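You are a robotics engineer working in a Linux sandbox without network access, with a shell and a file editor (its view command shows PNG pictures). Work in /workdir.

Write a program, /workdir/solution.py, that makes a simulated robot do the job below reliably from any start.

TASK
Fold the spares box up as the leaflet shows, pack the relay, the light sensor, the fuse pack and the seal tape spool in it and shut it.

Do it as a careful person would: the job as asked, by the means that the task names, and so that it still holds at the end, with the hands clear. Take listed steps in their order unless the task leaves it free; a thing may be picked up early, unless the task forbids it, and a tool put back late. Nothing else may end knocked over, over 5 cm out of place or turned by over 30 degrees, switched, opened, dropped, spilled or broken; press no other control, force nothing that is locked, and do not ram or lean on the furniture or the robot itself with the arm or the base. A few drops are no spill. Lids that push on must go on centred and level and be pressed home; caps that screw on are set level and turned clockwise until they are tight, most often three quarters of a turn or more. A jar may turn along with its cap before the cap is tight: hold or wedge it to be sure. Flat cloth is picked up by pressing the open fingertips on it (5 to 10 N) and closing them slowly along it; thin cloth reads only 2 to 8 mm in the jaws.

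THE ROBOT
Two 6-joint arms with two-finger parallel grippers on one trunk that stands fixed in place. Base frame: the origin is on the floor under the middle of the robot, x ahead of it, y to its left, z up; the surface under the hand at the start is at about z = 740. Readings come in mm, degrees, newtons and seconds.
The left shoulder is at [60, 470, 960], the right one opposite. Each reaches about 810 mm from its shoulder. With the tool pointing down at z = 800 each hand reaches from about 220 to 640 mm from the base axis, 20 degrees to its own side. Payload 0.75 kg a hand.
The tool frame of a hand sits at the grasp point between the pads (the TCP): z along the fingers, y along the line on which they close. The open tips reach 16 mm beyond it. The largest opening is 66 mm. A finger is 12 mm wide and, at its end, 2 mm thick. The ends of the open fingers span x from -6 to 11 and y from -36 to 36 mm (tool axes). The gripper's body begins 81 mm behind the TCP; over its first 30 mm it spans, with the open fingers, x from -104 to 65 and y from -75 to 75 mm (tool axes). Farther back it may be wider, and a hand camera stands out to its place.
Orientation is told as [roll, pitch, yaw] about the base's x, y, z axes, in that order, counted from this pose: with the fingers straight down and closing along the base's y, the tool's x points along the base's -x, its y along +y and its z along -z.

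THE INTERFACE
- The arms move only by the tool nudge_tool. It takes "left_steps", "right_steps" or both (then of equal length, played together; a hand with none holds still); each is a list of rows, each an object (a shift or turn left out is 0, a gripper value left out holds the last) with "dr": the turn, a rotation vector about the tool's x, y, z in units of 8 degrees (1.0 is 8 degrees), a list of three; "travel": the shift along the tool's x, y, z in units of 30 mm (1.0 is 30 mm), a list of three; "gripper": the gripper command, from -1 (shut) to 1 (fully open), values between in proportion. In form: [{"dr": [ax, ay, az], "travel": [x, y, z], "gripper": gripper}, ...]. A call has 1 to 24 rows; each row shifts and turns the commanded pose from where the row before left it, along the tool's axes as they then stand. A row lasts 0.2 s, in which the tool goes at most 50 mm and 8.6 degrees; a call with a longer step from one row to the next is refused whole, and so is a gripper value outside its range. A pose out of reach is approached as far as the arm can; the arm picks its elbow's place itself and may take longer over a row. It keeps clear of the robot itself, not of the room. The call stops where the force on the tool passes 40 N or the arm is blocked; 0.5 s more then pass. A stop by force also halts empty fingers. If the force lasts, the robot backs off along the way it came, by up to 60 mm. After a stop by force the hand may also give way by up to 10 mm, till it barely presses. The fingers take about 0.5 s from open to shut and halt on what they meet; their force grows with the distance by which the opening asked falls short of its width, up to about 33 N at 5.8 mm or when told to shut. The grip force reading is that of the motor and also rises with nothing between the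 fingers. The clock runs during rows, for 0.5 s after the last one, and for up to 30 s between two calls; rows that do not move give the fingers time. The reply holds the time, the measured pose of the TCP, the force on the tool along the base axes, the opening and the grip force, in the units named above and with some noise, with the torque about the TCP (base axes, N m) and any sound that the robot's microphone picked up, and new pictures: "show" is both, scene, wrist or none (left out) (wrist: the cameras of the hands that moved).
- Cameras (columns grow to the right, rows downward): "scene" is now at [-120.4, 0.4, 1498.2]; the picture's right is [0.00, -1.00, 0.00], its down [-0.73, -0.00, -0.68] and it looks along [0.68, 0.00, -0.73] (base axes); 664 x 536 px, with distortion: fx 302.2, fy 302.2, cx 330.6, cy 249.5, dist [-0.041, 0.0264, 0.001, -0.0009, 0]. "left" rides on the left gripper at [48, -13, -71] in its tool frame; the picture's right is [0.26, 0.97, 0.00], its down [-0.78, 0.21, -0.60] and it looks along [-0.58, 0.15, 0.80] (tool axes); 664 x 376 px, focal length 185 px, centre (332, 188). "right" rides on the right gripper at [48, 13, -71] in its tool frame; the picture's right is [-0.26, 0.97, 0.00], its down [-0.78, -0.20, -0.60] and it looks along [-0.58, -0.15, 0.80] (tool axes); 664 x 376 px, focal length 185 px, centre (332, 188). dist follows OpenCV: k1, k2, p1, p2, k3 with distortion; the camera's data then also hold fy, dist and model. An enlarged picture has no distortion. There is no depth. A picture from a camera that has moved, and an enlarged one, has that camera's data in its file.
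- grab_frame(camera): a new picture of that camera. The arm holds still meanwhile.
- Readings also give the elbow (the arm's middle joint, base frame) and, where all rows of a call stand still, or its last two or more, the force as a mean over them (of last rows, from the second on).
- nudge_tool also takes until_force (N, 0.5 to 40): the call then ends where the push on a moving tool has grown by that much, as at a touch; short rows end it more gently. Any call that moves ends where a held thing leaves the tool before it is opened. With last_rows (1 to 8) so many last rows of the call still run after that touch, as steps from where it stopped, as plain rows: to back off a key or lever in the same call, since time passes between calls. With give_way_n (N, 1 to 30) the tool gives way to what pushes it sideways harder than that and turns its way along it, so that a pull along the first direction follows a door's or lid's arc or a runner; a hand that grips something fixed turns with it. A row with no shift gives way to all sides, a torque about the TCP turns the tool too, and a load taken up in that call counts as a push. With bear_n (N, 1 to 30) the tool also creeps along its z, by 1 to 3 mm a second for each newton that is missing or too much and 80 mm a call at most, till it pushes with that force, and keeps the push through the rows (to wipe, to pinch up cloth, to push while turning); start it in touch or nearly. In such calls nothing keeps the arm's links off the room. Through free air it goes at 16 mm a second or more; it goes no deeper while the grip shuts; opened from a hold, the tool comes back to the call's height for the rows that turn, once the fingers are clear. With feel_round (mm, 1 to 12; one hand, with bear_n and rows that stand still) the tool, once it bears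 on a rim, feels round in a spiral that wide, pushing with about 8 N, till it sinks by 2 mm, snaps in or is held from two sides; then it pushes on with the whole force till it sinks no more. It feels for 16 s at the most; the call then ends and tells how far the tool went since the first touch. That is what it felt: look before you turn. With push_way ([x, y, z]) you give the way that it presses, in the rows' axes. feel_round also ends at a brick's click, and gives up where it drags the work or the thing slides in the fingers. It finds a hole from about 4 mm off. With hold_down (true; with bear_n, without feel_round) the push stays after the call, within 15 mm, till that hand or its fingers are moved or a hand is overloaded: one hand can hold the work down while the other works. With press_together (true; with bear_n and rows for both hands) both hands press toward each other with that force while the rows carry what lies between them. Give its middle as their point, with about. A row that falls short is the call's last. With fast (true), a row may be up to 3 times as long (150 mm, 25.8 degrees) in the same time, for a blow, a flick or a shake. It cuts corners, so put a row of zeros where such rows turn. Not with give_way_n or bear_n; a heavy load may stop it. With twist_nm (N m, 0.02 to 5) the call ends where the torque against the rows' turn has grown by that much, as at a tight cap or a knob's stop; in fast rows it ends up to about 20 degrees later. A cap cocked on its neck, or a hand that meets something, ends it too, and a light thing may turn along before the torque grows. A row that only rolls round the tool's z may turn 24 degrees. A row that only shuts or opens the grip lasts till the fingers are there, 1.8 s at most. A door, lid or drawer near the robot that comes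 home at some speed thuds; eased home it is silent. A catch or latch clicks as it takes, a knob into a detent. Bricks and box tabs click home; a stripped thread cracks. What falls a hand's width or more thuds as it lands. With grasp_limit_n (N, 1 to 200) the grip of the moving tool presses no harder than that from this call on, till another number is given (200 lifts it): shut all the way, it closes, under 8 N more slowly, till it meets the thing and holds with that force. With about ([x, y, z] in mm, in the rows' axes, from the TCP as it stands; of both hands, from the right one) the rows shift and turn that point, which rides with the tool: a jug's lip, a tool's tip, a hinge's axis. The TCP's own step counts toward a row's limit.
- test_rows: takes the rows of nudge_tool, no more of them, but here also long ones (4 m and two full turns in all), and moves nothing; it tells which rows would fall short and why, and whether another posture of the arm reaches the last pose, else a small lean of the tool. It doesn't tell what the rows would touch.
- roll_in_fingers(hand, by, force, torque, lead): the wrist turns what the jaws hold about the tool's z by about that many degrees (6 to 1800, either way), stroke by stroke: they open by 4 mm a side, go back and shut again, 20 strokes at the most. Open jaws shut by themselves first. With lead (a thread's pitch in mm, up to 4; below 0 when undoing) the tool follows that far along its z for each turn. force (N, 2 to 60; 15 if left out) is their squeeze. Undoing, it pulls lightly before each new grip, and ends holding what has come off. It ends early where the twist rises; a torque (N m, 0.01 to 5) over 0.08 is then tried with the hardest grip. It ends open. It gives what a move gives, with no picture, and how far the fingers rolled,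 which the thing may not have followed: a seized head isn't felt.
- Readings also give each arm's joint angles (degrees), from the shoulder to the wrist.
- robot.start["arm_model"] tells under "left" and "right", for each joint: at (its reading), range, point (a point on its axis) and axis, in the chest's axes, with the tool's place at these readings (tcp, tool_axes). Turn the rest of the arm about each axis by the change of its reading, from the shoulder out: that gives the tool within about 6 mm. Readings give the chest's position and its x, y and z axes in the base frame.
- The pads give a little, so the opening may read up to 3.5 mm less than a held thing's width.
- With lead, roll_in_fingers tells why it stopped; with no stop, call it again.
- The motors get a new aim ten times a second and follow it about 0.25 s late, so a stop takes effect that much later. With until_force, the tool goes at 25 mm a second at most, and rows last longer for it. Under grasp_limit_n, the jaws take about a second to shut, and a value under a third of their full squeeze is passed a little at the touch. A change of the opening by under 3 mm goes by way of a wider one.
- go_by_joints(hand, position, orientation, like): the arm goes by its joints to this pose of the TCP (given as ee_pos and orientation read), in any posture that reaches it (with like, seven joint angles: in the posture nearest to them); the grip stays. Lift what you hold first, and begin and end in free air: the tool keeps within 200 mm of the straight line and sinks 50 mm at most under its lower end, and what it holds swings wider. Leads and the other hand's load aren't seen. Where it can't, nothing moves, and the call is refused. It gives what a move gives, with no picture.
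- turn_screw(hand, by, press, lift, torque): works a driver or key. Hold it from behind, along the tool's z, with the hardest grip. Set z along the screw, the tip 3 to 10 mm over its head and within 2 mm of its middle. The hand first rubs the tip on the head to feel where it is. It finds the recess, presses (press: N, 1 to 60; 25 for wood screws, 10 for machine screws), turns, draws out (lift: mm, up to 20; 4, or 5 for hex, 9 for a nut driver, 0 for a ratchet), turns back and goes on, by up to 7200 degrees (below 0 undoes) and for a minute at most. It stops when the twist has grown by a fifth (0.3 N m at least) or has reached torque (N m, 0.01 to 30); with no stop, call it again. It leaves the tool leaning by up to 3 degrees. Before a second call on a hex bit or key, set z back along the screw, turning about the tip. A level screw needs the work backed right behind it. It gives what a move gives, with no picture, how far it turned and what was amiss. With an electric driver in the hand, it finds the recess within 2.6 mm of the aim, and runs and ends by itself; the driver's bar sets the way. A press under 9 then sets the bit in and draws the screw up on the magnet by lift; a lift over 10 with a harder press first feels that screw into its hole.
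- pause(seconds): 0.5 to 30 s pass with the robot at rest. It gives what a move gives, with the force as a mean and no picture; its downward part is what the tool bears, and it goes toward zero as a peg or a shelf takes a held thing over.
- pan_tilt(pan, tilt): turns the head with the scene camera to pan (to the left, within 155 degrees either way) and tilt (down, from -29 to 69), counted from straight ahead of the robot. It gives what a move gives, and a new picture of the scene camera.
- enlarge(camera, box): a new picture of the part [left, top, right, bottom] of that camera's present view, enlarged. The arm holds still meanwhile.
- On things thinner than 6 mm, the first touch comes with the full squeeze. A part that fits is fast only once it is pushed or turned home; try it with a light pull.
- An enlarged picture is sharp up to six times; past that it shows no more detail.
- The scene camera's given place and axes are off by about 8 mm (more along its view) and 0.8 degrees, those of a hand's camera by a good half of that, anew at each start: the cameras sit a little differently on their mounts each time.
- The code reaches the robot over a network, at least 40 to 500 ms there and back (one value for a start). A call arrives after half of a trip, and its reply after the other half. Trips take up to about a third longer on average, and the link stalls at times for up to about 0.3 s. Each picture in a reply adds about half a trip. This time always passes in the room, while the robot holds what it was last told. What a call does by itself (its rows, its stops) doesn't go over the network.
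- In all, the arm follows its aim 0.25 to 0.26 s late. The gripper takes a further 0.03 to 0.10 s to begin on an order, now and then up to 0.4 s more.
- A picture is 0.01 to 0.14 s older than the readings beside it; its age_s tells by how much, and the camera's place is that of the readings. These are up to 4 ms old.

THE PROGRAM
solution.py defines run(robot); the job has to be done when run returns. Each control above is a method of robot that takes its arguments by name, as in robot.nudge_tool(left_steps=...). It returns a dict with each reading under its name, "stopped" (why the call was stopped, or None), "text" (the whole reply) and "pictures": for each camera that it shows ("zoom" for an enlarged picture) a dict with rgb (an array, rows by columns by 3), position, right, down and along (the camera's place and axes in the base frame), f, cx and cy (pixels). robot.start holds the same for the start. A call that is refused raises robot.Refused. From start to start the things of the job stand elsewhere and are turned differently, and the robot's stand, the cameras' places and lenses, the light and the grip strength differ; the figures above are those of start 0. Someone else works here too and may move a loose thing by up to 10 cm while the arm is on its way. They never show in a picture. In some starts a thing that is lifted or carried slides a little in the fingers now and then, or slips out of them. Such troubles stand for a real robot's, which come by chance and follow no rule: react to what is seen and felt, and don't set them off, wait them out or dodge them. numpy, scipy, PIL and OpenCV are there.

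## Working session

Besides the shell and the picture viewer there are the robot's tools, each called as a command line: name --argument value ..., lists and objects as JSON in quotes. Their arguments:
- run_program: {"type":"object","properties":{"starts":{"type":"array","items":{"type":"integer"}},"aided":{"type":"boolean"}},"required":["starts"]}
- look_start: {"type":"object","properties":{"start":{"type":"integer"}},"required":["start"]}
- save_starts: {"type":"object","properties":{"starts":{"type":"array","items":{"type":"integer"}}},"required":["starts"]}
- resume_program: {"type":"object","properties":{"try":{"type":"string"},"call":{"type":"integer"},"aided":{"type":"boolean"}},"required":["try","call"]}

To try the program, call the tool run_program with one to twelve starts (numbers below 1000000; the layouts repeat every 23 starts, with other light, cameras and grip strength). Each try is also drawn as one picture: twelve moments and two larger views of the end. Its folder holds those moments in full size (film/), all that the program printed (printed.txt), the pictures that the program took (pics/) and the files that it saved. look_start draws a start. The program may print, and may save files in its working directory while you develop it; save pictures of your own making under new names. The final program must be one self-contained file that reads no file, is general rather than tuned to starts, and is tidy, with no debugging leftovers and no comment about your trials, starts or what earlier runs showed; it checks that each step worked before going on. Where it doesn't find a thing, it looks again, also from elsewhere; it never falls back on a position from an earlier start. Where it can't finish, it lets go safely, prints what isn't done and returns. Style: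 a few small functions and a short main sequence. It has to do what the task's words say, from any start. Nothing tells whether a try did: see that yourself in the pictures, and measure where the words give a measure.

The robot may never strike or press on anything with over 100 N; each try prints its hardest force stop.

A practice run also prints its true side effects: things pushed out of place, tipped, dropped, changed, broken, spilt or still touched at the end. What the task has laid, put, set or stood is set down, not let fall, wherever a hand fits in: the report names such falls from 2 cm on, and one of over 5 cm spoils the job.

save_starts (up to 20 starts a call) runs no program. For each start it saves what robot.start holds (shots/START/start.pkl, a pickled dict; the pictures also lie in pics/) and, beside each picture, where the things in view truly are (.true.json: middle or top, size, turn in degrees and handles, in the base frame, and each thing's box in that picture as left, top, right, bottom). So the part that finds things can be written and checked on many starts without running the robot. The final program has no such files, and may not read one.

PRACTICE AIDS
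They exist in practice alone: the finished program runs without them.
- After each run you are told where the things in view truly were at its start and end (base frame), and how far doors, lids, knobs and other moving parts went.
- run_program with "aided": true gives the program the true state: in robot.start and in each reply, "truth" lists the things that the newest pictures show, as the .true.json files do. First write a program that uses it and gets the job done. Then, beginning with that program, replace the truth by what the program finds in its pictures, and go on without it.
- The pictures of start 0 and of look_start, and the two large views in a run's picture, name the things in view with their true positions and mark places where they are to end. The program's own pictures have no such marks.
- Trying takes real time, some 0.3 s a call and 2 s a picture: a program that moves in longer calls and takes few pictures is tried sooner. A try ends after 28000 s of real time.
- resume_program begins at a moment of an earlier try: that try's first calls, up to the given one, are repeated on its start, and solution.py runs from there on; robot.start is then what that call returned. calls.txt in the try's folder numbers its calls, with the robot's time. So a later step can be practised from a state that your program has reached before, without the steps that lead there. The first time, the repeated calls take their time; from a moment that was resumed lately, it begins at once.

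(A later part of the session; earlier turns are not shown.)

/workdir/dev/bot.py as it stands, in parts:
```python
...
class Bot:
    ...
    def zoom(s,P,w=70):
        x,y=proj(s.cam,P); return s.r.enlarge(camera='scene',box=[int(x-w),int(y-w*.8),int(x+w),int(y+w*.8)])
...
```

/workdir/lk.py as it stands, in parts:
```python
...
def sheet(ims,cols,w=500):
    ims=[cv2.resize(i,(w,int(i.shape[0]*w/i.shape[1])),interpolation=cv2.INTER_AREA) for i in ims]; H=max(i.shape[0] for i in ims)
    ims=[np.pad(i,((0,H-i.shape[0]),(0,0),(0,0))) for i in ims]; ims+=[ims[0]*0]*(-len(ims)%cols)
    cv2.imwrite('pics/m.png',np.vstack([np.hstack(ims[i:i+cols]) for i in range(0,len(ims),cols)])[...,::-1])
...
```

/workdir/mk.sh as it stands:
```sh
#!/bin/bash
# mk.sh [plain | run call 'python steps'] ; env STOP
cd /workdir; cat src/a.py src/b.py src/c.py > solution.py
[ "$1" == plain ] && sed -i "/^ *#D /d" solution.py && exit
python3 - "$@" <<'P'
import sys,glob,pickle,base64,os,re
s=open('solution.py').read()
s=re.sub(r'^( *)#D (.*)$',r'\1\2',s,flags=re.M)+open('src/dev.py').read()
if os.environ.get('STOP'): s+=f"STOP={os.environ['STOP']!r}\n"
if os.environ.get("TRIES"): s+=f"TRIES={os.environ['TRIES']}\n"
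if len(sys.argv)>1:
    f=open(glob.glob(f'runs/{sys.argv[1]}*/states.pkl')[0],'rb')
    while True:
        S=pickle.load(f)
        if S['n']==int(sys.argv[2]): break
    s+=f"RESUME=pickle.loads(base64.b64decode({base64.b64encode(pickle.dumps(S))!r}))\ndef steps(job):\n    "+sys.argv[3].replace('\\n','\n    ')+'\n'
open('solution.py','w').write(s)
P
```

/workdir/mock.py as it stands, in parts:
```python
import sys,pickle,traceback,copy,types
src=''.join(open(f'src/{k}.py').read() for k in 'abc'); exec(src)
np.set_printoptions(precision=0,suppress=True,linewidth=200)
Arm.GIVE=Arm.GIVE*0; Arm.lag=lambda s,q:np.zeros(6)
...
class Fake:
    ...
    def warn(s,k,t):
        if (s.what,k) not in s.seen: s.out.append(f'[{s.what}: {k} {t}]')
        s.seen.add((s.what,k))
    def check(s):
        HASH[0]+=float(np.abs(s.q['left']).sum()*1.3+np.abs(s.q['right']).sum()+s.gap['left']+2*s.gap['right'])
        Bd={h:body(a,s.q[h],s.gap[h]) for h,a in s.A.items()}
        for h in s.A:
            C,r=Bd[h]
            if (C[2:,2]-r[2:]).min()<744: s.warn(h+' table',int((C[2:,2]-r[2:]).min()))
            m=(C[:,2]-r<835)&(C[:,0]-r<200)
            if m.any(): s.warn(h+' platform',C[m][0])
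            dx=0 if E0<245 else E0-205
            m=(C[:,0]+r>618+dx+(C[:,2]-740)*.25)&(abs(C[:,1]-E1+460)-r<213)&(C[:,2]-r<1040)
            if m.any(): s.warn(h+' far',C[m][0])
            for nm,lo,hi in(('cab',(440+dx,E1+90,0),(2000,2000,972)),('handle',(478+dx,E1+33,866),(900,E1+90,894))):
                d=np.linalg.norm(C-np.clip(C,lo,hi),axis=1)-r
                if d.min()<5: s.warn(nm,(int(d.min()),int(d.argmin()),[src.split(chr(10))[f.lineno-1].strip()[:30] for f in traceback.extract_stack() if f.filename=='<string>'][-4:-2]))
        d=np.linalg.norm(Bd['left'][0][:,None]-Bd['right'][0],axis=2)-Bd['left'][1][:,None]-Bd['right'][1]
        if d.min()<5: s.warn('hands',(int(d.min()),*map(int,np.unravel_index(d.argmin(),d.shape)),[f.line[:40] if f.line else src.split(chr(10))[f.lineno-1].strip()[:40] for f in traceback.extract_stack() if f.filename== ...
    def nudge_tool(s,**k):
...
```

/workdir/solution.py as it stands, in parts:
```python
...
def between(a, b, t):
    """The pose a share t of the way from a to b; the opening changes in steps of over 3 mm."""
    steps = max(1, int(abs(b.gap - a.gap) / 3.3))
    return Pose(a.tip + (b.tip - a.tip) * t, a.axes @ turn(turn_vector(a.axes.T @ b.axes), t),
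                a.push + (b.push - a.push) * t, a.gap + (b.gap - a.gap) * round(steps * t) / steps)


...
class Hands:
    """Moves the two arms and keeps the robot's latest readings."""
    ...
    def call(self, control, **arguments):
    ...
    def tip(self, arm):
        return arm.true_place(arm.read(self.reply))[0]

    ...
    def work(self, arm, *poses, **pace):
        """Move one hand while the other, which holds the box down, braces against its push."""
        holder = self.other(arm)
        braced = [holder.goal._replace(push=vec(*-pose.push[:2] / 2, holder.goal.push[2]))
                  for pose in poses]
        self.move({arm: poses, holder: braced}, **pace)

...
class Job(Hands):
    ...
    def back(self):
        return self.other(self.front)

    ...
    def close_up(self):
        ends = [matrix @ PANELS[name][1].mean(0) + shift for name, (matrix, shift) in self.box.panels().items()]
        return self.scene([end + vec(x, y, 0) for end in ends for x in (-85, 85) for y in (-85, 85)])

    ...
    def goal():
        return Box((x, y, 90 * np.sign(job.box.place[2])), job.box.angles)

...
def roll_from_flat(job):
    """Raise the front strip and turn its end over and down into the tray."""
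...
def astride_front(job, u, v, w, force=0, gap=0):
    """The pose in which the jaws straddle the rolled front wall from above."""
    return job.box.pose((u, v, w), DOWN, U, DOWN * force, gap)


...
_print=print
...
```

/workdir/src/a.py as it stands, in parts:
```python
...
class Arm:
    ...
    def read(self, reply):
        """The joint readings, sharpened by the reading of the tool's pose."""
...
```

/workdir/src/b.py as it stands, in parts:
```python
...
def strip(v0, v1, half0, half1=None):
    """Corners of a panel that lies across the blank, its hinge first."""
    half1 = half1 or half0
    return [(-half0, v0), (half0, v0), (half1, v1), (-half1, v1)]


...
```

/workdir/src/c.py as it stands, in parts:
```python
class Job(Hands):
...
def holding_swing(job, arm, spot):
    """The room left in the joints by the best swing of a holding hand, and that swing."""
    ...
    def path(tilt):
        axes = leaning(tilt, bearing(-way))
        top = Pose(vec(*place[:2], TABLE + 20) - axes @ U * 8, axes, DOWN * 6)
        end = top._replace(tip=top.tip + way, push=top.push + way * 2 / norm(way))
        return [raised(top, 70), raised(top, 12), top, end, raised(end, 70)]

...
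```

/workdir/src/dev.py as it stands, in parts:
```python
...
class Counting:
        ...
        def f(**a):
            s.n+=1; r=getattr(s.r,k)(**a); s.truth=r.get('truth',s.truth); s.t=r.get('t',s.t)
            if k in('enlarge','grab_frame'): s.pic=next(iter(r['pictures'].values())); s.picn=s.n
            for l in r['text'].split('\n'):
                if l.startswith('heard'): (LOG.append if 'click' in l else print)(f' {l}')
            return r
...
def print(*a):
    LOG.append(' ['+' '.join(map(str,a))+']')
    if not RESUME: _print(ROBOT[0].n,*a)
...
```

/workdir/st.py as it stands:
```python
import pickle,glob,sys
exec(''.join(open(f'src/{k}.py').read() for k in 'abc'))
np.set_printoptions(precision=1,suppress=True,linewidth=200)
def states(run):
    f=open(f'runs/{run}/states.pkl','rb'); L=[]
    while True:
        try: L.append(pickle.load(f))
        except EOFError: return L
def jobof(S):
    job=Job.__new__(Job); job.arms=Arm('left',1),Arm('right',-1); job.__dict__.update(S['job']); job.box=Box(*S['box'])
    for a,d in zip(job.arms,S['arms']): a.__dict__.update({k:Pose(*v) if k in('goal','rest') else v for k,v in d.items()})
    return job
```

```bash
cd /workdir; for s in 78 83; do head -1 runs/083_start$s/log.txt | tail -c 90; grep -E "locking|raising front" runs/083_start$s/log.txt; done; sed -n 1,8p runs/083_start81/log.txt | cut -c1-400; awk '$1>=205 && $1<=230' runs/083_start81/calls.txt | tr '\n' ';'; echo; for r in runs/078_* runs/08[123]_*; do grep -h locking $r/log.txt | grep -o "|top e[^ ]* F[^ ]*" | tr '\n' ' '; done
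```

```text
ding the blank: not yet] 16/16 16/16 [ 473.3 83.8 -121.2] off[ 4.3 -2.2 -0.2] edge255,469
238 raising front wall: fw?24/19 fw:19
257 locking front wall: |over e-1,-1,-2 F-3,4,3 fbe:96 ffe:90 fs:90 fw:88 iw:43 nfe:90 ns:91 wt:97 [locking the front wall: stopped in row 6 (right hand): the force on the tool passed its limit at 40 N] ERR[-2. 0.4 0.5] iw?51/27 fw:51 iw:27 wt:54 [locking the front wall: not yet] ERR[-2.6 0.2 0.6] |over e-5,-2,5 F3,1,14 fw:80 iw:107 wt:21 [locking the front wall: stopped in row 6 (left hand): the held thing left the tool; the commanded pose is now the measured one] ERR[-2.1 1.1 0.5] iw?52/57 fw:51 iw:57 wt:49 [locking the front wall: not yet] ERR[-2.1 1. 0.5] |over e-3,-6,2 F3,-2,17 fw:74 iw:97 wt:26 |pinch30 e15,10,-7 F-1,7,0 fs:92 fw:86 iw:107 wt:37 |loose30.7/7 e3,-3,-6 F-2,2,0 |top e2,2,-4 F1,6,35 |open e1,2,-4 F3,5,34 fw:79 iw:81 wt:46 ERR[-2.4 0.8 0.8] iw?52/62 moved19 fw:51 iw:62 wt:49 [locking the front wall: not yet]
inding the blank: not yet] 16/16 16/16 [439.6 55.9 -82.2] off[-1.4 -4.1 -0.2] edge250,467
238 raising front wall: moved5 fw:14
257 locking front wall: |over e-2,-3,-2 F-2,4,2 fbe:94 ffe:90 fs:90 fw:88 iw:43 nfe:90 ns:90 wt:96 [locking the front wall: stopped in row 6 (right hand): the force on the tool passed its limit at 40 N] wt?46/53 iw?46/28 fw:50 iw:28 wt:53 [locking the front wall: not yet] |over e-4,-2,5 F1,2,15 fw:79 iw:110 wt:17 [locking the front wall: stopped in row 6 (left hand): the held thing left the tool; the commanded pose is now the measured one] wt?49/42 iw?49/58 fw:50 iw:58 ns:88 wt:42 [locking the front wall: not yet] |over e-2,-6,-6 F-2,1,2 fw:87 iw:91 wt:60 |pinch21 e7,5,-8 F-5,8,0 fw:90 iw:126 wt:34 |loose20.9/6 e3,-2,-8 F-3,2,0 iw:128 wt:32 |top e4,2,-8 F1,5,30 |open e3,3,-8 F0,2,31 iw:114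 ns:90 wt:45 wt?53/42 iw?53/76 moved12 fw:51 iw:76 wt:42 [locking the front wall: not yet]
321 sliding box: |over e-2,-6,-7 F0,1,2 fw:88 iw:100 wt:54 |pinch8 e3,0,-5 F-5,6,0 fw:90 iw:118 wt:61 |loose8.6/7 e3,-3,-5 F-1,1,0 heard: click, click [locking the front wall: stopped in row 9 (right hand): the force on the tool passed its limit at 40 N] wt?89/83 iw?89/96 moved6 iw:96 wt:83
0 finding blank: [finding the blank: the scene camera does not make out the blank] [finding the blank: not yet] [finding the blank: the scene camera does not make out the blank] [finding the blank: not yet] 16/16 16/16 [401. 49.2 -72.1] off[-6. -0.8 -0.1] edge245,470
72 folding far side: |w-1.5 e1,-2,-1 F-12,-2,8 |up e1,-2,-3 F-15,-3,-1 fs:18 ffe:-28 fs:91
103 folding near side:
103 sliding box: moved4 |w-1.0 e-1,0,-1 F14,-3,12 fbe:-29 |up e-4,0,3 F14,-3,0 ns:24 nbe:-34 nfe:-34 ns:93
148 turning in near front ear:
148 sliding box: nfe:98
182 turning in far front ear: ffe:97
203 turning in near back ear: [turning in the near back ear: stopped (right hand): the arm was blocked (hand on the other arm); the commanded pose is now the measured one] ffe:90 nbe:96
205 437.7 s nudge_tool;206 438.1 s enlarge;207 440.7 s nudge_tool;208 442.6 s nudge_tool;209 443.1 s enlarge;210 448.5 s go_by_joints;211 450.3 s nudge_tool;212 452.1 s nudge_tool;213 455.6 s nudge_tool;214 457.5 s nudge_tool;215 459.0 s nudge_tool;216 460.4 s nudge_tool;217 461.8 s nudge_tool;218 462.9 s nudge_tool;219 464.0 s nudge_tool;220 468.9 s pause;221 471.5 s nudge_tool;222 473.4 s nudge_tool;223 475.7 s nudge_tool;224 478.8 s go_by_joints;225 480.5 s nudge_tool;226 483.3 s go_by_joints;227 485.8 s go_by_joints;228 486.3 s enlarge;229 492.5 s go_by_joints;230 493.0 s enlarge;
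|top e0,0,1 F1,2,36 |top e-1,-2,2 F2,4,37 |top e0,0,1 F1,5,34 |top e0,-2,3 F1,1,37 |top e0,0,1 F2,4,34 |top e-1,1,0 F-2,2,35 |top e1,0,0 F1,3,33 |top e1,-1,3 F-1,3,34 |top e2,-1,1 F0,2,35 |top e0,2,-9 F0,1,32 |top e0,-1,0 F0,3,32 |top e1,-1,-1 F0,1,33 |top e1,0,1 F-1,1,36 |top e1,-1,1 F2,3,34 |top e-1,-2,0 F-1,-1,36 |top e0,-1,0 F-1,0,36 |top e0,0,1 F1,5,33 |top e2,-1,0 F1,3,34 |top e0,-1,4 F0,3,36 |top e1,0,0 F2,3,33 |top e1,-1,1 F1,3,35 |top e0,-1,2 F1,3,34 |top e1,-1,-1 F0,2,34 |top e3,3,-10 F0,2,30 |top e2,-1,-2 F0,3,32 |top e0,0,0 F-1,1,33 |top e0,-1,2 F0,2,35 |top e1,-3,1 F1,2,34 |top e0,-3,3 F1,1,35 |top e2,-1,1 F1,4,33 |top e2,-2,2 F1,2,35 |top e3,-2,2 F1,2,35 |top e1,0,1 F1,3,33 |top e-1,-2,-1 F0,2,34 |top e0,-1,0 F0,0,34 |top e0,0,1 F-1,1,34 |top e2,2,-4 F1,6,35 |top e1,0,-1 F0,2,34 |top e1,0,-1 F0,3,33 |top e4,2,-8 F1,5,30 |top e0,-1,1 F1,3,34 |top e2,-1,1 F2,3,35 
```

```bash
cd /workdir && awk '$1>=257 && $1<=284' runs/083_start78/calls.txt | tr '\n' ';'; echo; python3 - <<'P'
from st import *
import os
for r in sorted(glob.glob('runs/08[123]_*')):
    r=os.path.basename(r)
    try: S=[s for s in states(r) if s['what']=='locking the front wall'][0]
    except Exception: continue
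    job=jobof(S); 
    print(r,job.box.place,holding_swing(job,job.back,(0,36,43)),job.station)
P
```

```text
257 537.8 s enlarge;258 542.5 s go_by_joints;259 544.4 s nudge_tool;260 544.8 s enlarge;261 547.3 s nudge_tool;262 549.4 s nudge_tool;263 550.9 s nudge_tool;264 552.2 s nudge_tool;265 552.6 s enlarge;266 555.6 s go_by_joints;267 558.1 s nudge_tool;268 560.6 s nudge_tool;269 562.0 s nudge_tool;270 563.7 s nudge_tool;271 565.4 s nudge_tool;272 566.7 s nudge_tool;273 568.2 s nudge_tool;274 569.6 s nudge_tool;275 571.5 s nudge_tool;276 572.8 s nudge_tool;277 574.4 s nudge_tool;278 576.4 s nudge_tool;279 578.3 s nudge_tool;280 580.4 s nudge_tool;281 582.5 s nudge_tool;282 584.4 s go_by_joints;283 587.2 s go_by_joints;284 587.6 s enlarge;
081_start56 [411.4 -26.6 -89.6] (8, 0) (405, np.float64(-18.299235753833216), 15)
081_start57 [408.5  13.1 -90.1] (8, 0) (405, np.int64(15), 15)
081_start58 [406.9  14.3 -89.3] (8, 0) (405, np.int64(15), 15)
081_start60 [408.1   9.8 -89.9] (8, 0) (405, np.int64(15), 15)
081_start61 [408.4   9.9 -89.8] (8, 0) (405, np.float64(13.389998866869007), 15)
081_start62 [411.8  22.4 -90.5] (8, 0) (405, np.float64(24.44827503445083), 15)
081_start63 [410.4  11.7 -90.1] (8, 0) (405, np.int64(15), 15)
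081_start73 [409.8  11.1 -90.7] (8, 0) (405, np.int64(15), 15)
081_start74 [413.3  15.5 -89.9] (8, 0) (405, np.int64(15), 15)
081_start75 [410.   10.3 -90.7] (8, 0) (405, np.float64(14.987169669815955), 15)
081_start88 [406.2   9.5 -91.3] (8, 0) (405, np.int64(15), 15)
082_start64 [406.3 -47.1  89.9] (8, 0) (405, np.float64(-50.0), 15)
082_start69 [409.5 -18.1 -90.7] (8, 0) (405, np.float64(-12.730974715309713), 15)
082_start70 [407.9   9.1 -90. ] (8, 0) (405, np.int64(15), 15)
082_start71 [410.9  19.  -89.2] (8, 0) (405, np.int64(15), 15)
082_start72 [409.4 -12.1  89.8] (8, 0) (405, np.int64(-15), 15)
082_start76 [409.7  10.2 -90.3] (8, 0) (405, np.int64(15), 15)
082_start77 [410.3  11.9 -90. ] (8, 0) (405, np.int64(15), 15)
082_start78 [408.9   9.7 -89.9] (8, 0) (405, np.int64(15), 15)
082_start79 [412.9 -18.8 -88. ] (8, 0) (405, np.float64(-17.222600468289357), 15)
082_start80 [409.3  12.1 -89.6] (8, 0) (405, np.int64(15), 15)
082_start87 [409.4 -47.6  91. ] (8, 0) (405, np.float64(-50.0), 15)
082_start95 [408.9 -10.8  90. ] (8, 0) (405, np.int64(-15), 15)
083_start78 [409.7  11.6 -89.4] (8, 0) (405, np.int64(15), 15)
083_start81 [409.6  10.7 -89.6] (8, 0) (405, np.int64(15), 15)
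083_start82 [410.2  47.5 -91. ] (8, 0) (405, np.float64(49.55206861273308), 15)
083_start83 [412.2  10.9 -89.4] (8, 0) (405, np.int64(15), 15)
083_start84 [409.7  10.  -90.5] (8, 0) (405, np.float64(14.296703435873724), 15)
083_start85 [410.   24.8 -90.4] (8, 0) (405, np.float64(25.03764880366907), 15)
```

```bash
cd /workdir && cat > /tmp/steps.txt <<'P'
_c=Hands.call\ndef call(s,control,**a):\n    try: _c(s,control,**a)\n    finally:\n        if control=='nudge_tool': _print(s.robot.n,s.reply['left_contact_force'],s.reply['right_contact_force'],s.back.goal.push,job.box.axes.T@(s.tip(s.back)-s.back.goal.tip))\nHands.call=call\nhold(job,job.back,0,36,43); roll_from_flat(job); job.close_up()\narm=job.front; a=arm.goal; b=astride_front(job,-25,-62,14,3,33)\nfor t in (.2,.4,.6,.8,1):\n    job.work(arm,between(a,b,t),step=5)\njob.close_up()
P
./mk.sh 083_start78 257 "$(cat /tmp/steps.txt)"; tail -14 solution.py | cut -c1-200
```

```text
    flush(); _print(robot.n,'calls',int(robot.t),'s')
RESUME=pickle.loads(base64.b64decode(b'gASVmwsAAAAAAAB9lCiMAW6UTQEBjAR3aGF0lIwWbG9ja2luZyB0aGUgZnJvbnQgd2FsbJSMA2pvYpR9lCiMBmNsaWNrc5RLAIwGY2FtZXJhlIwWbnVtcHkuX2NvcmUubXVsdGlhcnJheZSMDF9yZWNvbnN0cnVjd
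def steps(job):
    _c=Hands.call
    def call(s,control,**a):
        try: _c(s,control,**a)
        finally:
            if control=='nudge_tool': _print(s.robot.n,s.reply['left_contact_force'],s.reply['right_contact_force'],s.back.goal.push,job.box.axes.T@(s.tip(s.back)-s.back.goal.tip))
    Hands.call=call
    hold(job,job.back,0,36,43); roll_from_flat(job); job.close_up()
    arm=job.front; a=arm.goal; b=astride_front(job,-25,-62,14,3,33)
    for t in (.2,.4,.6,.8,1):
        job.work(arm,between(a,b,t),step=5)
    job.close_up()
```

resume_program --try "083_start78" --call 257 --aided true

```text
start 78: the program ran to its end; ended at 574 s after 27 calls; force stops 0; side effects: kit box is still touched; kit box front is still touched; kit box inner is still touched; picture: runs/084_start78/film.png
truly, at the start (base frame, mm): spares box middle [469.0, 86.0, 741.0], turned 149.0 degrees; relay middle [366.0, 324.0, 750.0], turned 112.0 degrees; spares box inside top [468.0, 84.0, 743.0], turned 149.0 degrees; light sensor middle [654.0, 343.0, 749.0], turned 145.0 degrees; fuse pack middle [595.0, -365.0, 749.0], turned -83.0 degrees; seal tape spool middle [375.0, -349.0, 748.0], turned 9.0 degrees; spares box lid flap middle [329.0, -148.0, 741.0], turned to 0.0 degrees (shut 90.0, open 0.0); spares box lid middle [374.0, -74.0, 741.0], turned to 0.0 degrees (shut 90.0, open 0.0); spares box right lid wing middle [286.0, -25.0, 741.0], turned to 0.0 degrees (shut 90.0, open 0.0); spares box right side middle [374.0, 143.0, 741.0], turned to 0.0 degrees (shut 90.0, open 0.0); spares box right front ear middle [425.0, 226.0, 741.0], turned to -0.0 degrees (shut 90.0, open 0.0); spares box left lid wing middle [458.0, -128.0, 741.0], turned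 to 0.0 degrees (shut 90.0, open 0.0); spares box back wall middle [420.0, 4.0, 741.0], turned to -0.0 degrees (shut 90.0, open 0.0); spares box right back ear middle [326.0, 61.0, 741.0], turned to 0.0 degrees (shut 90.0, open 0.0); spares box front wall middle [519.0, 168.0, 741.0], turned to -0.0 degrees (shut 90.0, open 0.0); spares box wall top middle [533.0, 192.0, 741.0], turned to -0.0 degrees (shut 90.0, open 0.0)
truly, at the end (base frame, mm): spares box middle [407.0, 14.0, 741.0], turned -180.0 degrees; relay middle [366.0, 324.0, 750.0], turned 112.0 degrees; spares box inside top [407.0, 12.0, 743.0], turned -180.0 degrees; light sensor middle [654.0, 343.0, 749.0], turned 145.0 degrees; seal tape spool middle [375.0, -349.0, 748.0], turned 9.0 degrees; spares box inner wall middle [407.0, 67.0, 769.0], turned to 51.7 degrees (shut 90.0, open 0.0); spares box front wall middle [407.0, 86.0, 766.0], turned to 88.4 degrees (shut 90.0, open 0.0); spares box wall top middle [407.0, 83.0, 789.0], turned to 97.0 degrees (shut 90.0, open 0.0); spares box left front ear middle [464.0, 83.0, 765.0], turned to 89.5 degrees (shut 90.0, open 0.0); spares box back wall middle [408.0, -82.0, 741.0], turned to 0.2 degrees (shut 90.0, open 0.0); spares box right back ear middle [348.0, -51.0, 765.0], turned to 97.9 degrees (shut 90.0, open 0.0); spares box left back ear middle [467.0, -51.0, 765.0], turned to 97.2 degrees (shut 90.0, open 0.0); spares box right front ear middle [350.0, 82.0, 765.0], turned to 89.5 degrees (shut 90.0, open 0.0); spares box left side middle [494.0, 14.0, 766.0], turned to 90.1 degrees (shut 90.0, open 0.0); spares box right side middle [321.0, 13.0, 766.0], turned to 90.4 degrees (shut 90.0, open 0.0); spares box lid middle [409.0, -172.0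, 742.0], turned to -0.1 degrees (shut 90.0, open 0.0)
truly, parts that move: spares box lid flap turns from 90 (shut) to 0 (open) degrees: 0 at the start, 0 to 0 on the way, 0 at the end; spares box lid turns from 90 (shut) to 0 (open) degrees: 0 at the start, -0.1 to 0 on the way, -0.1 at the end; spares box right lid wing turns from 90 (shut) to 0 (open) degrees: 0 at the start, 0 to 0 on the way, 0 at the end; spares box right side turns from 90 (shut) to 0 (open) degrees: 0 at the start, 0 to 159.4 on the way, 90.4 at the end; spares box right front ear turns from 90 (shut) to 0 (open) degrees: -0 at the start, -73.9 to 164.1 on the way, 89.5 at the end; spares box left lid wing turns from 90 (shut) to 0 (open) degrees: 0 at the start, 0 to 0.1 on the way, 0 at the end; spares box back wall turns from 90 (shut) to 0 (open) degrees: -0 at the start, -0.6 to 0.5 on the way, 0.2 at the end; spares box right back ear turns from 90 (shut) to 0 (open) degrees: 0 at the start, -73.8 to 166.1 on the way, 97.9 at the end
259 [1.5, -0.1, -1.5] [-0.9, 0.0, 1.1] [0. 0. 0.] [-0.8  1.1 -2.2]
261 [1.2, 0.6, -0.6] [-1.6, -1.8, 2.2] [0. 0. 0.] [-0.3  1.4 -0.9]
262 [0.3, 0.1, -0.4] [-1.1, -4.1, 21.8] [  0.    0.  -15.6] [-1.   0.4 -0.8]
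263 [2.1, 0.5, -0.1] [-1.0, -2.2, 27.8] [  0.    0.  -19.8] [-1.   0.4 -0.8]
264 [0.0, 0.0, 0.3] [-1.1, -1.5, 25.5] [  0.   0. -18.] [-0.9  0.4 -0.9]
267 [-2.6, 0.0, 1.0] [-1.6, -4.2, 25.7] [  0.   0. -18.] [-1.   0.2 -0.9]
268 [0.6, 1.7, -2.2] [-2.7, -5.3, 25.9] [ -0.    0.7 -18. ] [-1.   0.2 -0.9]
269 [1.7, 1.9, -1.6] [-2.5, -7.1, 27.0] [ -0.    0.9 -18. ] [-1.1  0.1 -0.9]
270 [-1.3, 3.5, -1.0] [-2.3, -6.6, 28.1] [ -0.   1. -18.] [-1.1  0.1 -1. ]
271 [-1.5, 4.4, 1.4] [-2.5, -7.2, 27.5] [ -0.    1.4 -18. ] [-1.1  0.1 -1. ]
272 [-3.2, 5.4, 3.1] [-2.9, -7.9, 26.7] [ -0.3   1.9 -18. ] [-1.2  0.1 -1. ]
273 [-3.5, 4.7, 4.4] [-2.0, -7.4, 26.6] [ -0.5   1.7 -18. ] [-1.2  0.1 -1. ]
274 [-4.2, 7.1, 8.0] [-2.7, -6.1, 25.8] [ -0.8   1.2 -18. ] [-1.3  0.  -1. ]
275 [-1.9, 2.1, 4.1] [-2.4, -3.4, 28.4] [  0.   -0.9 -18. ] [-1.2 -0.  -0.9]
276 [-2.0, 1.7, 4.3] [-2.7, -2.5, 26.6] [  0.1  -1.3 -18. ] [-1.2 -0.  -0.9]
277 [1.8, -3.9, 2.4] [-2.4, -3.0, 26.9] [  0.   -0.7 -18. ] [-1.2 -0.1 -0.9]
279 [-5.1, 2.5, 3.7] [-0.7, -3.4, 26.4] [  0.   -0.6 -18. ] [-1.3 -0.1 -0.9]
280 [-4.0, 2.6, 4.4] [-3.3, -3.7, 27.8] [  0.   -0.4 -18. ] [-1.4 -0.1 -1. ]
281 [-3.3, -0.5, 2.4] [-2.4, -4.5, 27.4] [  0.   -0.3 -18. ] [-1.3 -0.2 -0.9]
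282 [-4.8, 2.5, 2.9] [-3.3, -5.3, 28.4] [  0.   -0.1 -18. ] [-1.3 -0.2 -0.9]
283 [-4.2, 0.3, 2.4] [-3.6, -5.2, 28.3] [  0.   0. -18.] [-1.3 -0.3 -0.9]
ERR[-3.6 1.2 0.7] ERR[-3.3 2.1 0.8]
284 calls 572 s
```

```bash
cd /workdir && ls runs/084_start78/pics runs/084_start78/film; python3 - <<'P'
from lk import *
F=sorted(glob.glob('runs/084_start78/pics/*zoom.png'))[-2:]
sheet([np.array(Image.open(f).convert('RGB')) for f in F],2,664)
P
cat > hd.py <<'P'
import sys
s=open('mock.py').read().replace("if d.min()<5: s.warn('hands'","REC.setdefault((s.what,tuple(src.split(chr(10))[f.lineno-1].strip()[:60] for f in traceback.extract_stack() if f.filename=='<string>' and f.name not in('attempt','run','fold_tray','go','move','call','work','swing','travel','hover'))[-2:]),[]).append((d.min(),*map(int,np.unravel_index(d.argmin(),d.shape))))\n        if 0: s.warn('hands'")
s=s.replace("src=''.join","REC={}\nsrc=''.join").replace("exec(src)","exec(compile(src,'<string>','exec'))")
exec(compile(s,'mock','exec'))
for k,v in REC.items():
    if min(v)[0]<25: print(k[0],'|',k[1][-1],'|',int(min(v)[0]),min(v)[1:])
P
python3 hd.py "[9,12,3]"
```

```text
runs/084_start78/film:
00_0s.png
01_26s.png
02_52s.png
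03_77s.png
04_103s.png
05_158s.png
06_194s.png
07_242s.png
08_306s.png
09_382s.png
10_477s.png
11_574s.png

runs/084_start78/pics:
298_zoom.json
298_zoom.png
302_zoom.json
302_zoom.png
307_zoom.json
307_zoom.png
321_zoom.json
321_zoom.png
327_zoom.json
327_zoom.png
9 470 
12 468 
3 467 ligh25,0r0
hash 5752253.414
```

View /workdir/pics/m.png

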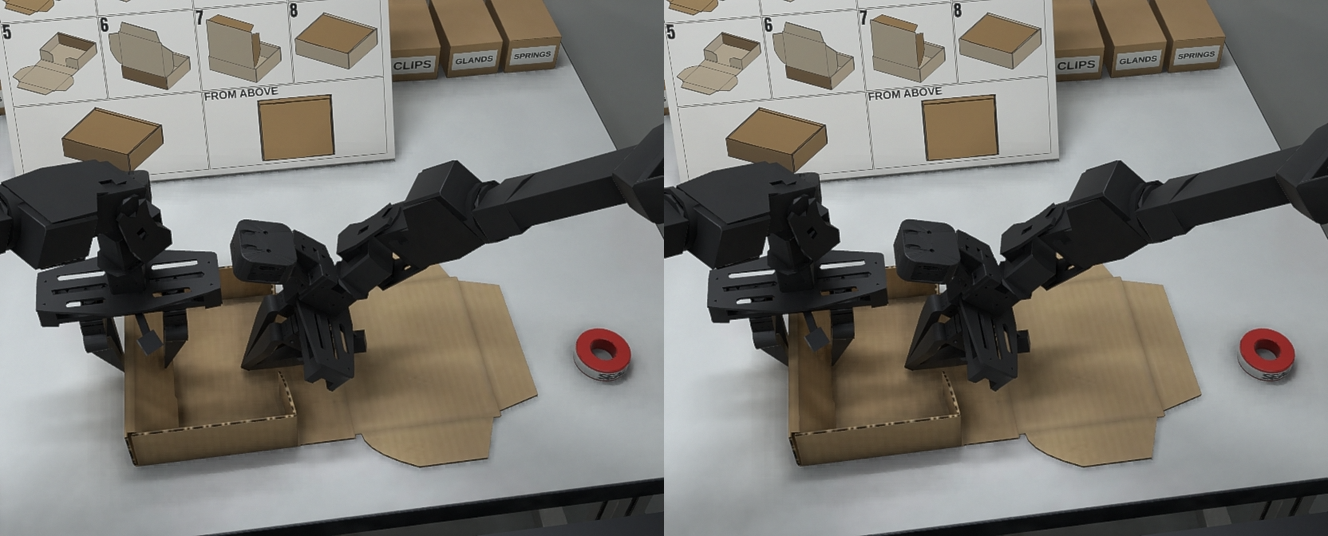

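```bash
cd /workdir && cat > solution.py <<'P'
def run(robot):
    r=robot.start
    print(r['stopped'],{k:r[k] for k in r if 'force' in k or 'ee_pos' in k or 'torque' in k})
    print([l for l in r['text'].split('\n') if ':' not in l[:24] or 'heard' in l])
    robot.enlarge(camera='scene',box=[250,220,450,380])
P
```

```text
(no output)
```

resume_program --try "083_start78" --call 277

```text
start 78: the program ran to its end; ended at 567 s after 1 calls; force stops 0; side effects: kit box is still touched; kit box inner is still touched; picture: runs/085_start78/film.png
truly, at the start (base frame, mm): spares box middle [469.0, 86.0, 741.0], turned 149.0 degrees; relay middle [366.0, 324.0, 750.0], turned 112.0 degrees; spares box inside top [468.0, 84.0, 743.0], turned 149.0 degrees; light sensor middle [654.0, 343.0, 749.0], turned 145.0 degrees; fuse pack middle [595.0, -365.0, 749.0], turned -83.0 degrees; seal tape spool middle [375.0, -349.0, 748.0], turned 9.0 degrees; spares box lid flap middle [329.0, -148.0, 741.0], turned to 0.0 degrees (shut 90.0, open 0.0); spares box lid middle [374.0, -74.0, 741.0], turned to 0.0 degrees (shut 90.0, open 0.0); spares box right lid wing middle [286.0, -25.0, 741.0], turned to 0.0 degrees (shut 90.0, open 0.0); spares box right side middle [374.0, 143.0, 741.0], turned to 0.0 degrees (shut 90.0, open 0.0); spares box right front ear middle [425.0, 226.0, 741.0], turned to -0.0 degrees (shut 90.0, open 0.0); spares box left lid wing middle [458.0, -128.0, 741.0], turned to 0.0 degrees (shut 90.0, open 0.0); spares box back wall middle [420.0, 4.0, 741.0], turned to -0.0 degrees (shut 90.0, open 0.0); spares box right back ear middle [326.0, 61.0, 741.0], turned to 0.0 degrees (shut 90.0, open 0.0); spares box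 front wall middle [519.0, 168.0, 741.0], turned to -0.0 degrees (shut 90.0, open 0.0); spares box wall top middle [533.0, 192.0, 741.0], turned to -0.0 degrees (shut 90.0, open 0.0)
truly, at the end (base frame, mm): spares box middle [407.0, 13.0, 741.0], turned -180.0 degrees; relay middle [366.0, 324.0, 750.0], turned 112.0 degrees; spares box inside top [407.0, 11.0, 743.0], turned -180.0 degrees; light sensor middle [654.0, 343.0, 749.0], turned 145.0 degrees; fuse pack middle [595.0, -365.0, 749.0], turned -83.0 degrees; seal tape spool middle [375.0, -349.0, 748.0], turned 9.0 degrees; spares box inner wall middle [407.0, 63.0, 772.0], turned to 45.8 degrees (shut 90.0, open 0.0); spares box wall top middle [407.0, 83.0, 789.0], turned to 92.2 degrees (shut 90.0, open 0.0); spares box front wall middle [407.0, 86.0, 766.0], turned to 87.8 degrees (shut 90.0, open 0.0); spares box left front ear middle [464.0, 82.0, 766.0], turned to 89.5 degrees (shut 90.0, open 0.0); spares box back wall middle [408.0, -83.0, 741.0], turned to 0.2 degrees (shut 90.0, open 0.0); spares box right back ear middle [348.0, -52.0, 765.0], turned to 97.9 degrees (shut 90.0, open 0.0); spares box right front ear middle [349.0, 81.0, 765.0], turned to 89.6 degrees (shut 90.0, open 0.0); spares box left back ear middle [467.0, -51.0, 766.0], turned to 97.2 degrees (shut 90.0, open 0.0); spares box right side middle [321.0, 12.0, 766.0], turned to 90.2 degrees (shut 90.0, open 0.0); spares box left side middle [494.0, 14.0, 766.0], turned to 89.5 degrees (shut 90.0, open 0.0)
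truly, parts that move: spares box lid flap turns from 90 (shut) to 0 (open) degrees: 0 at the start, 0 to 0 on the way, 0 at the end; spares box lid turns from 90 (shut) to 0 (open) degrees: 0 at the start, 0 to 0 on the way, -0 at the end; spares box right lid wing turns from 90 (shut) to 0 (open) degrees: 0 at the start, 0 to 0 on the way, 0 at the end; spares box right side turns from 90 (shut) to 0 (open) degrees: 0 at the start, 0 to 90.4 on the way, 90.2 at the end; spares box right front ear turns from 90 (shut) to 0 (open) degrees: -0 at the start, -0 to 109 on the way, 89.6 at the end; spares box left lid wing turns from 90 (shut) to 0 (open) degrees: 0 at the start, 0 to 0 on the way, 0 at the end; spares box back wall turns from 90 (shut) to 0 (open) degrees: -0 at the start, -0 to 0.2 on the way, 0.2 at the end; spares box right back ear turns from 90 (shut) to 0 (open) degrees: 0 at the start, 0 to 97.9 on the way, 97.9 at the end
None {'left_ee_pos': [413.4, 72.8, 782.7], 'left_contact_force': [1.1, -1.8, 2.6], 'left_wrist_torque': [-0.01, 0.01, 0.02], 'left_finger_force': 0.6, 'right_ee_pos': [401.9, -23.5, 758.6], 'right_contact_force': [-2.8, -3.9, 27.3], 'right_wrist_torque': [0.07, 0.03, -0.01], 'right_finger_force': 16.4}
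["left joints allow a turn about the tool's z of: [220.0, -120.0]", "right joints allow a turn about the tool's z of: [280.0, -70.0]"]
```

resume_program --try "083_start78" --call 278

```text
start 78: the program ran to its end; ended at 569 s after 1 calls; force stops 0; side effects: kit box is still touched; kit box front is still touched; kit box inner is still touched; picture: runs/086_start78/film.png
truly, at the start (base frame, mm): spares box middle [469.0, 86.0, 741.0], turned 149.0 degrees; relay middle [366.0, 324.0, 750.0], turned 112.0 degrees; spares box inside top [468.0, 84.0, 743.0], turned 149.0 degrees; light sensor middle [654.0, 343.0, 749.0], turned 145.0 degrees; fuse pack middle [595.0, -365.0, 749.0], turned -83.0 degrees; seal tape spool middle [375.0, -349.0, 748.0], turned 9.0 degrees; spares box lid flap middle [329.0, -148.0, 741.0], turned to 0.0 degrees (shut 90.0, open 0.0); spares box lid middle [374.0, -74.0, 741.0], turned to 0.0 degrees (shut 90.0, open 0.0); spares box right lid wing middle [286.0, -25.0, 741.0], turned to 0.0 degrees (shut 90.0, open 0.0); spares box right side middle [374.0, 143.0, 741.0], turned to 0.0 degrees (shut 90.0, open 0.0); spares box right front ear middle [425.0, 226.0, 741.0], turned to -0.0 degrees (shut 90.0, open 0.0); spares box left lid wing middle [458.0, -128.0, 741.0], turned to 0.0 degrees (shut 90.0, open 0.0); spares box back wall middle [420.0, 4.0, 741.0], turned to -0.0 degrees (shut 90.0, open 0.0); spares box right back ear middle [326.0, 61.0, 741.0], turned to 0.0 degrees (shut 90.0, open 0.0); spares box front wall middle [519.0, 168.0, 741.0], turned to -0.0 degrees (shut 90.0, open 0.0); spares box wall top middle [533.0, 192.0, 741.0], turned to -0.0 degrees (shut 90.0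, open 0.0)
truly, at the end (base frame, mm): spares box middle [407.0, 13.0, 741.0], turned -180.0 degrees; relay middle [366.0, 324.0, 750.0], turned 112.0 degrees; spares box inside top [407.0, 11.0, 743.0], turned -180.0 degrees; light sensor middle [654.0, 343.0, 749.0], turned 145.0 degrees; seal tape spool middle [375.0, -349.0, 748.0], turned 9.0 degrees; spares box inner wall middle [407.0, 66.0, 769.0], turned to 51.8 degrees (shut 90.0, open 0.0); spares box front wall middle [407.0, 85.0, 766.0], turned to 88.4 degrees (shut 90.0, open 0.0); spares box wall top middle [407.0, 82.0, 789.0], turned to 96.5 degrees (shut 90.0, open 0.0); spares box back wall middle [408.0, -83.0, 741.0], turned to 0.2 degrees (shut 90.0, open 0.0); spares box right back ear middle [348.0, -52.0, 765.0], turned to 97.9 degrees (shut 90.0, open 0.0); spares box left back ear middle [467.0, -51.0, 765.0], turned to 97.2 degrees (shut 90.0, open 0.0); spares box left side middle [494.0, 14.0, 766.0], turned to 90.0 degrees (shut 90.0, open 0.0); spares box right side middle [321.0, 12.0, 766.0], turned to 90.2 degrees (shut 90.0, open 0.0); spares box lid middle [408.0, -173.0, 742.0], turned to -0.1 degrees (shut 90.0, open 0.0); spares box right lid wing middle [308.0, -177.0, 742.0], turned to 0.0 degrees (shut 90.0, open 0.0); spares box left lid wing middle [508.0, -175.0, 742.0], turned to 0.1 degrees (shut 90.0, open 0.0)
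truly, parts that move: spares box lid flap turns from 90 (shut) to 0 (open) degrees: 0 at the start, 0 to 0 on the way, 0 at the end; spares box lid turns from 90 (shut) to 0 (open) degrees: 0 at the start, -0.1 to 0 on the way, -0.1 at the end; spares box right lid wing turns from 90 (shut) to 0 (open) degrees: 0 at the start, 0 to 0 on the way, 0 at the end; spares box right side turns from 90 (shut) to 0 (open) degrees: 0 at the start, 0 to 90.2 on the way, 90.2 at the end; spares box right front ear turns from 90 (shut) to 0 (open) degrees: -0 at the start, -0 to 89.6 on the way, 89.5 at the end; spares box left lid wing turns from 90 (shut) to 0 (open) degrees: 0 at the start, 0 to 0.1 on the way, 0.1 at the end; spares box back wall turns from 90 (shut) to 0 (open) degrees: -0 at the start, -0 to 0.2 on the way, 0.2 at the end; spares box right back ear turns from 90 (shut) to 0 (open) degrees: 0 at the start, 0 to 97.9 on the way, 97.9 at the end
None {'left_ee_pos': [429.0, 71.4, 763.5], 'left_contact_force': [-2.3, -0.6, 0.7], 'left_wrist_torque': [0.02, 0.02, 0.01], 'left_finger_force': 1.2, 'right_ee_pos': [402.0, -23.5, 758.6], 'right_contact_force': [-2.7, -4.4, 27.4], 'right_wrist_torque': [0.08, 0.05, 0.0], 'right_finger_force': 16.4}
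["left joints allow a turn about the tool's z of: [220.0, -120.0]", "right joints allow a turn about the tool's z of: [280.0, -70.0]"]
```

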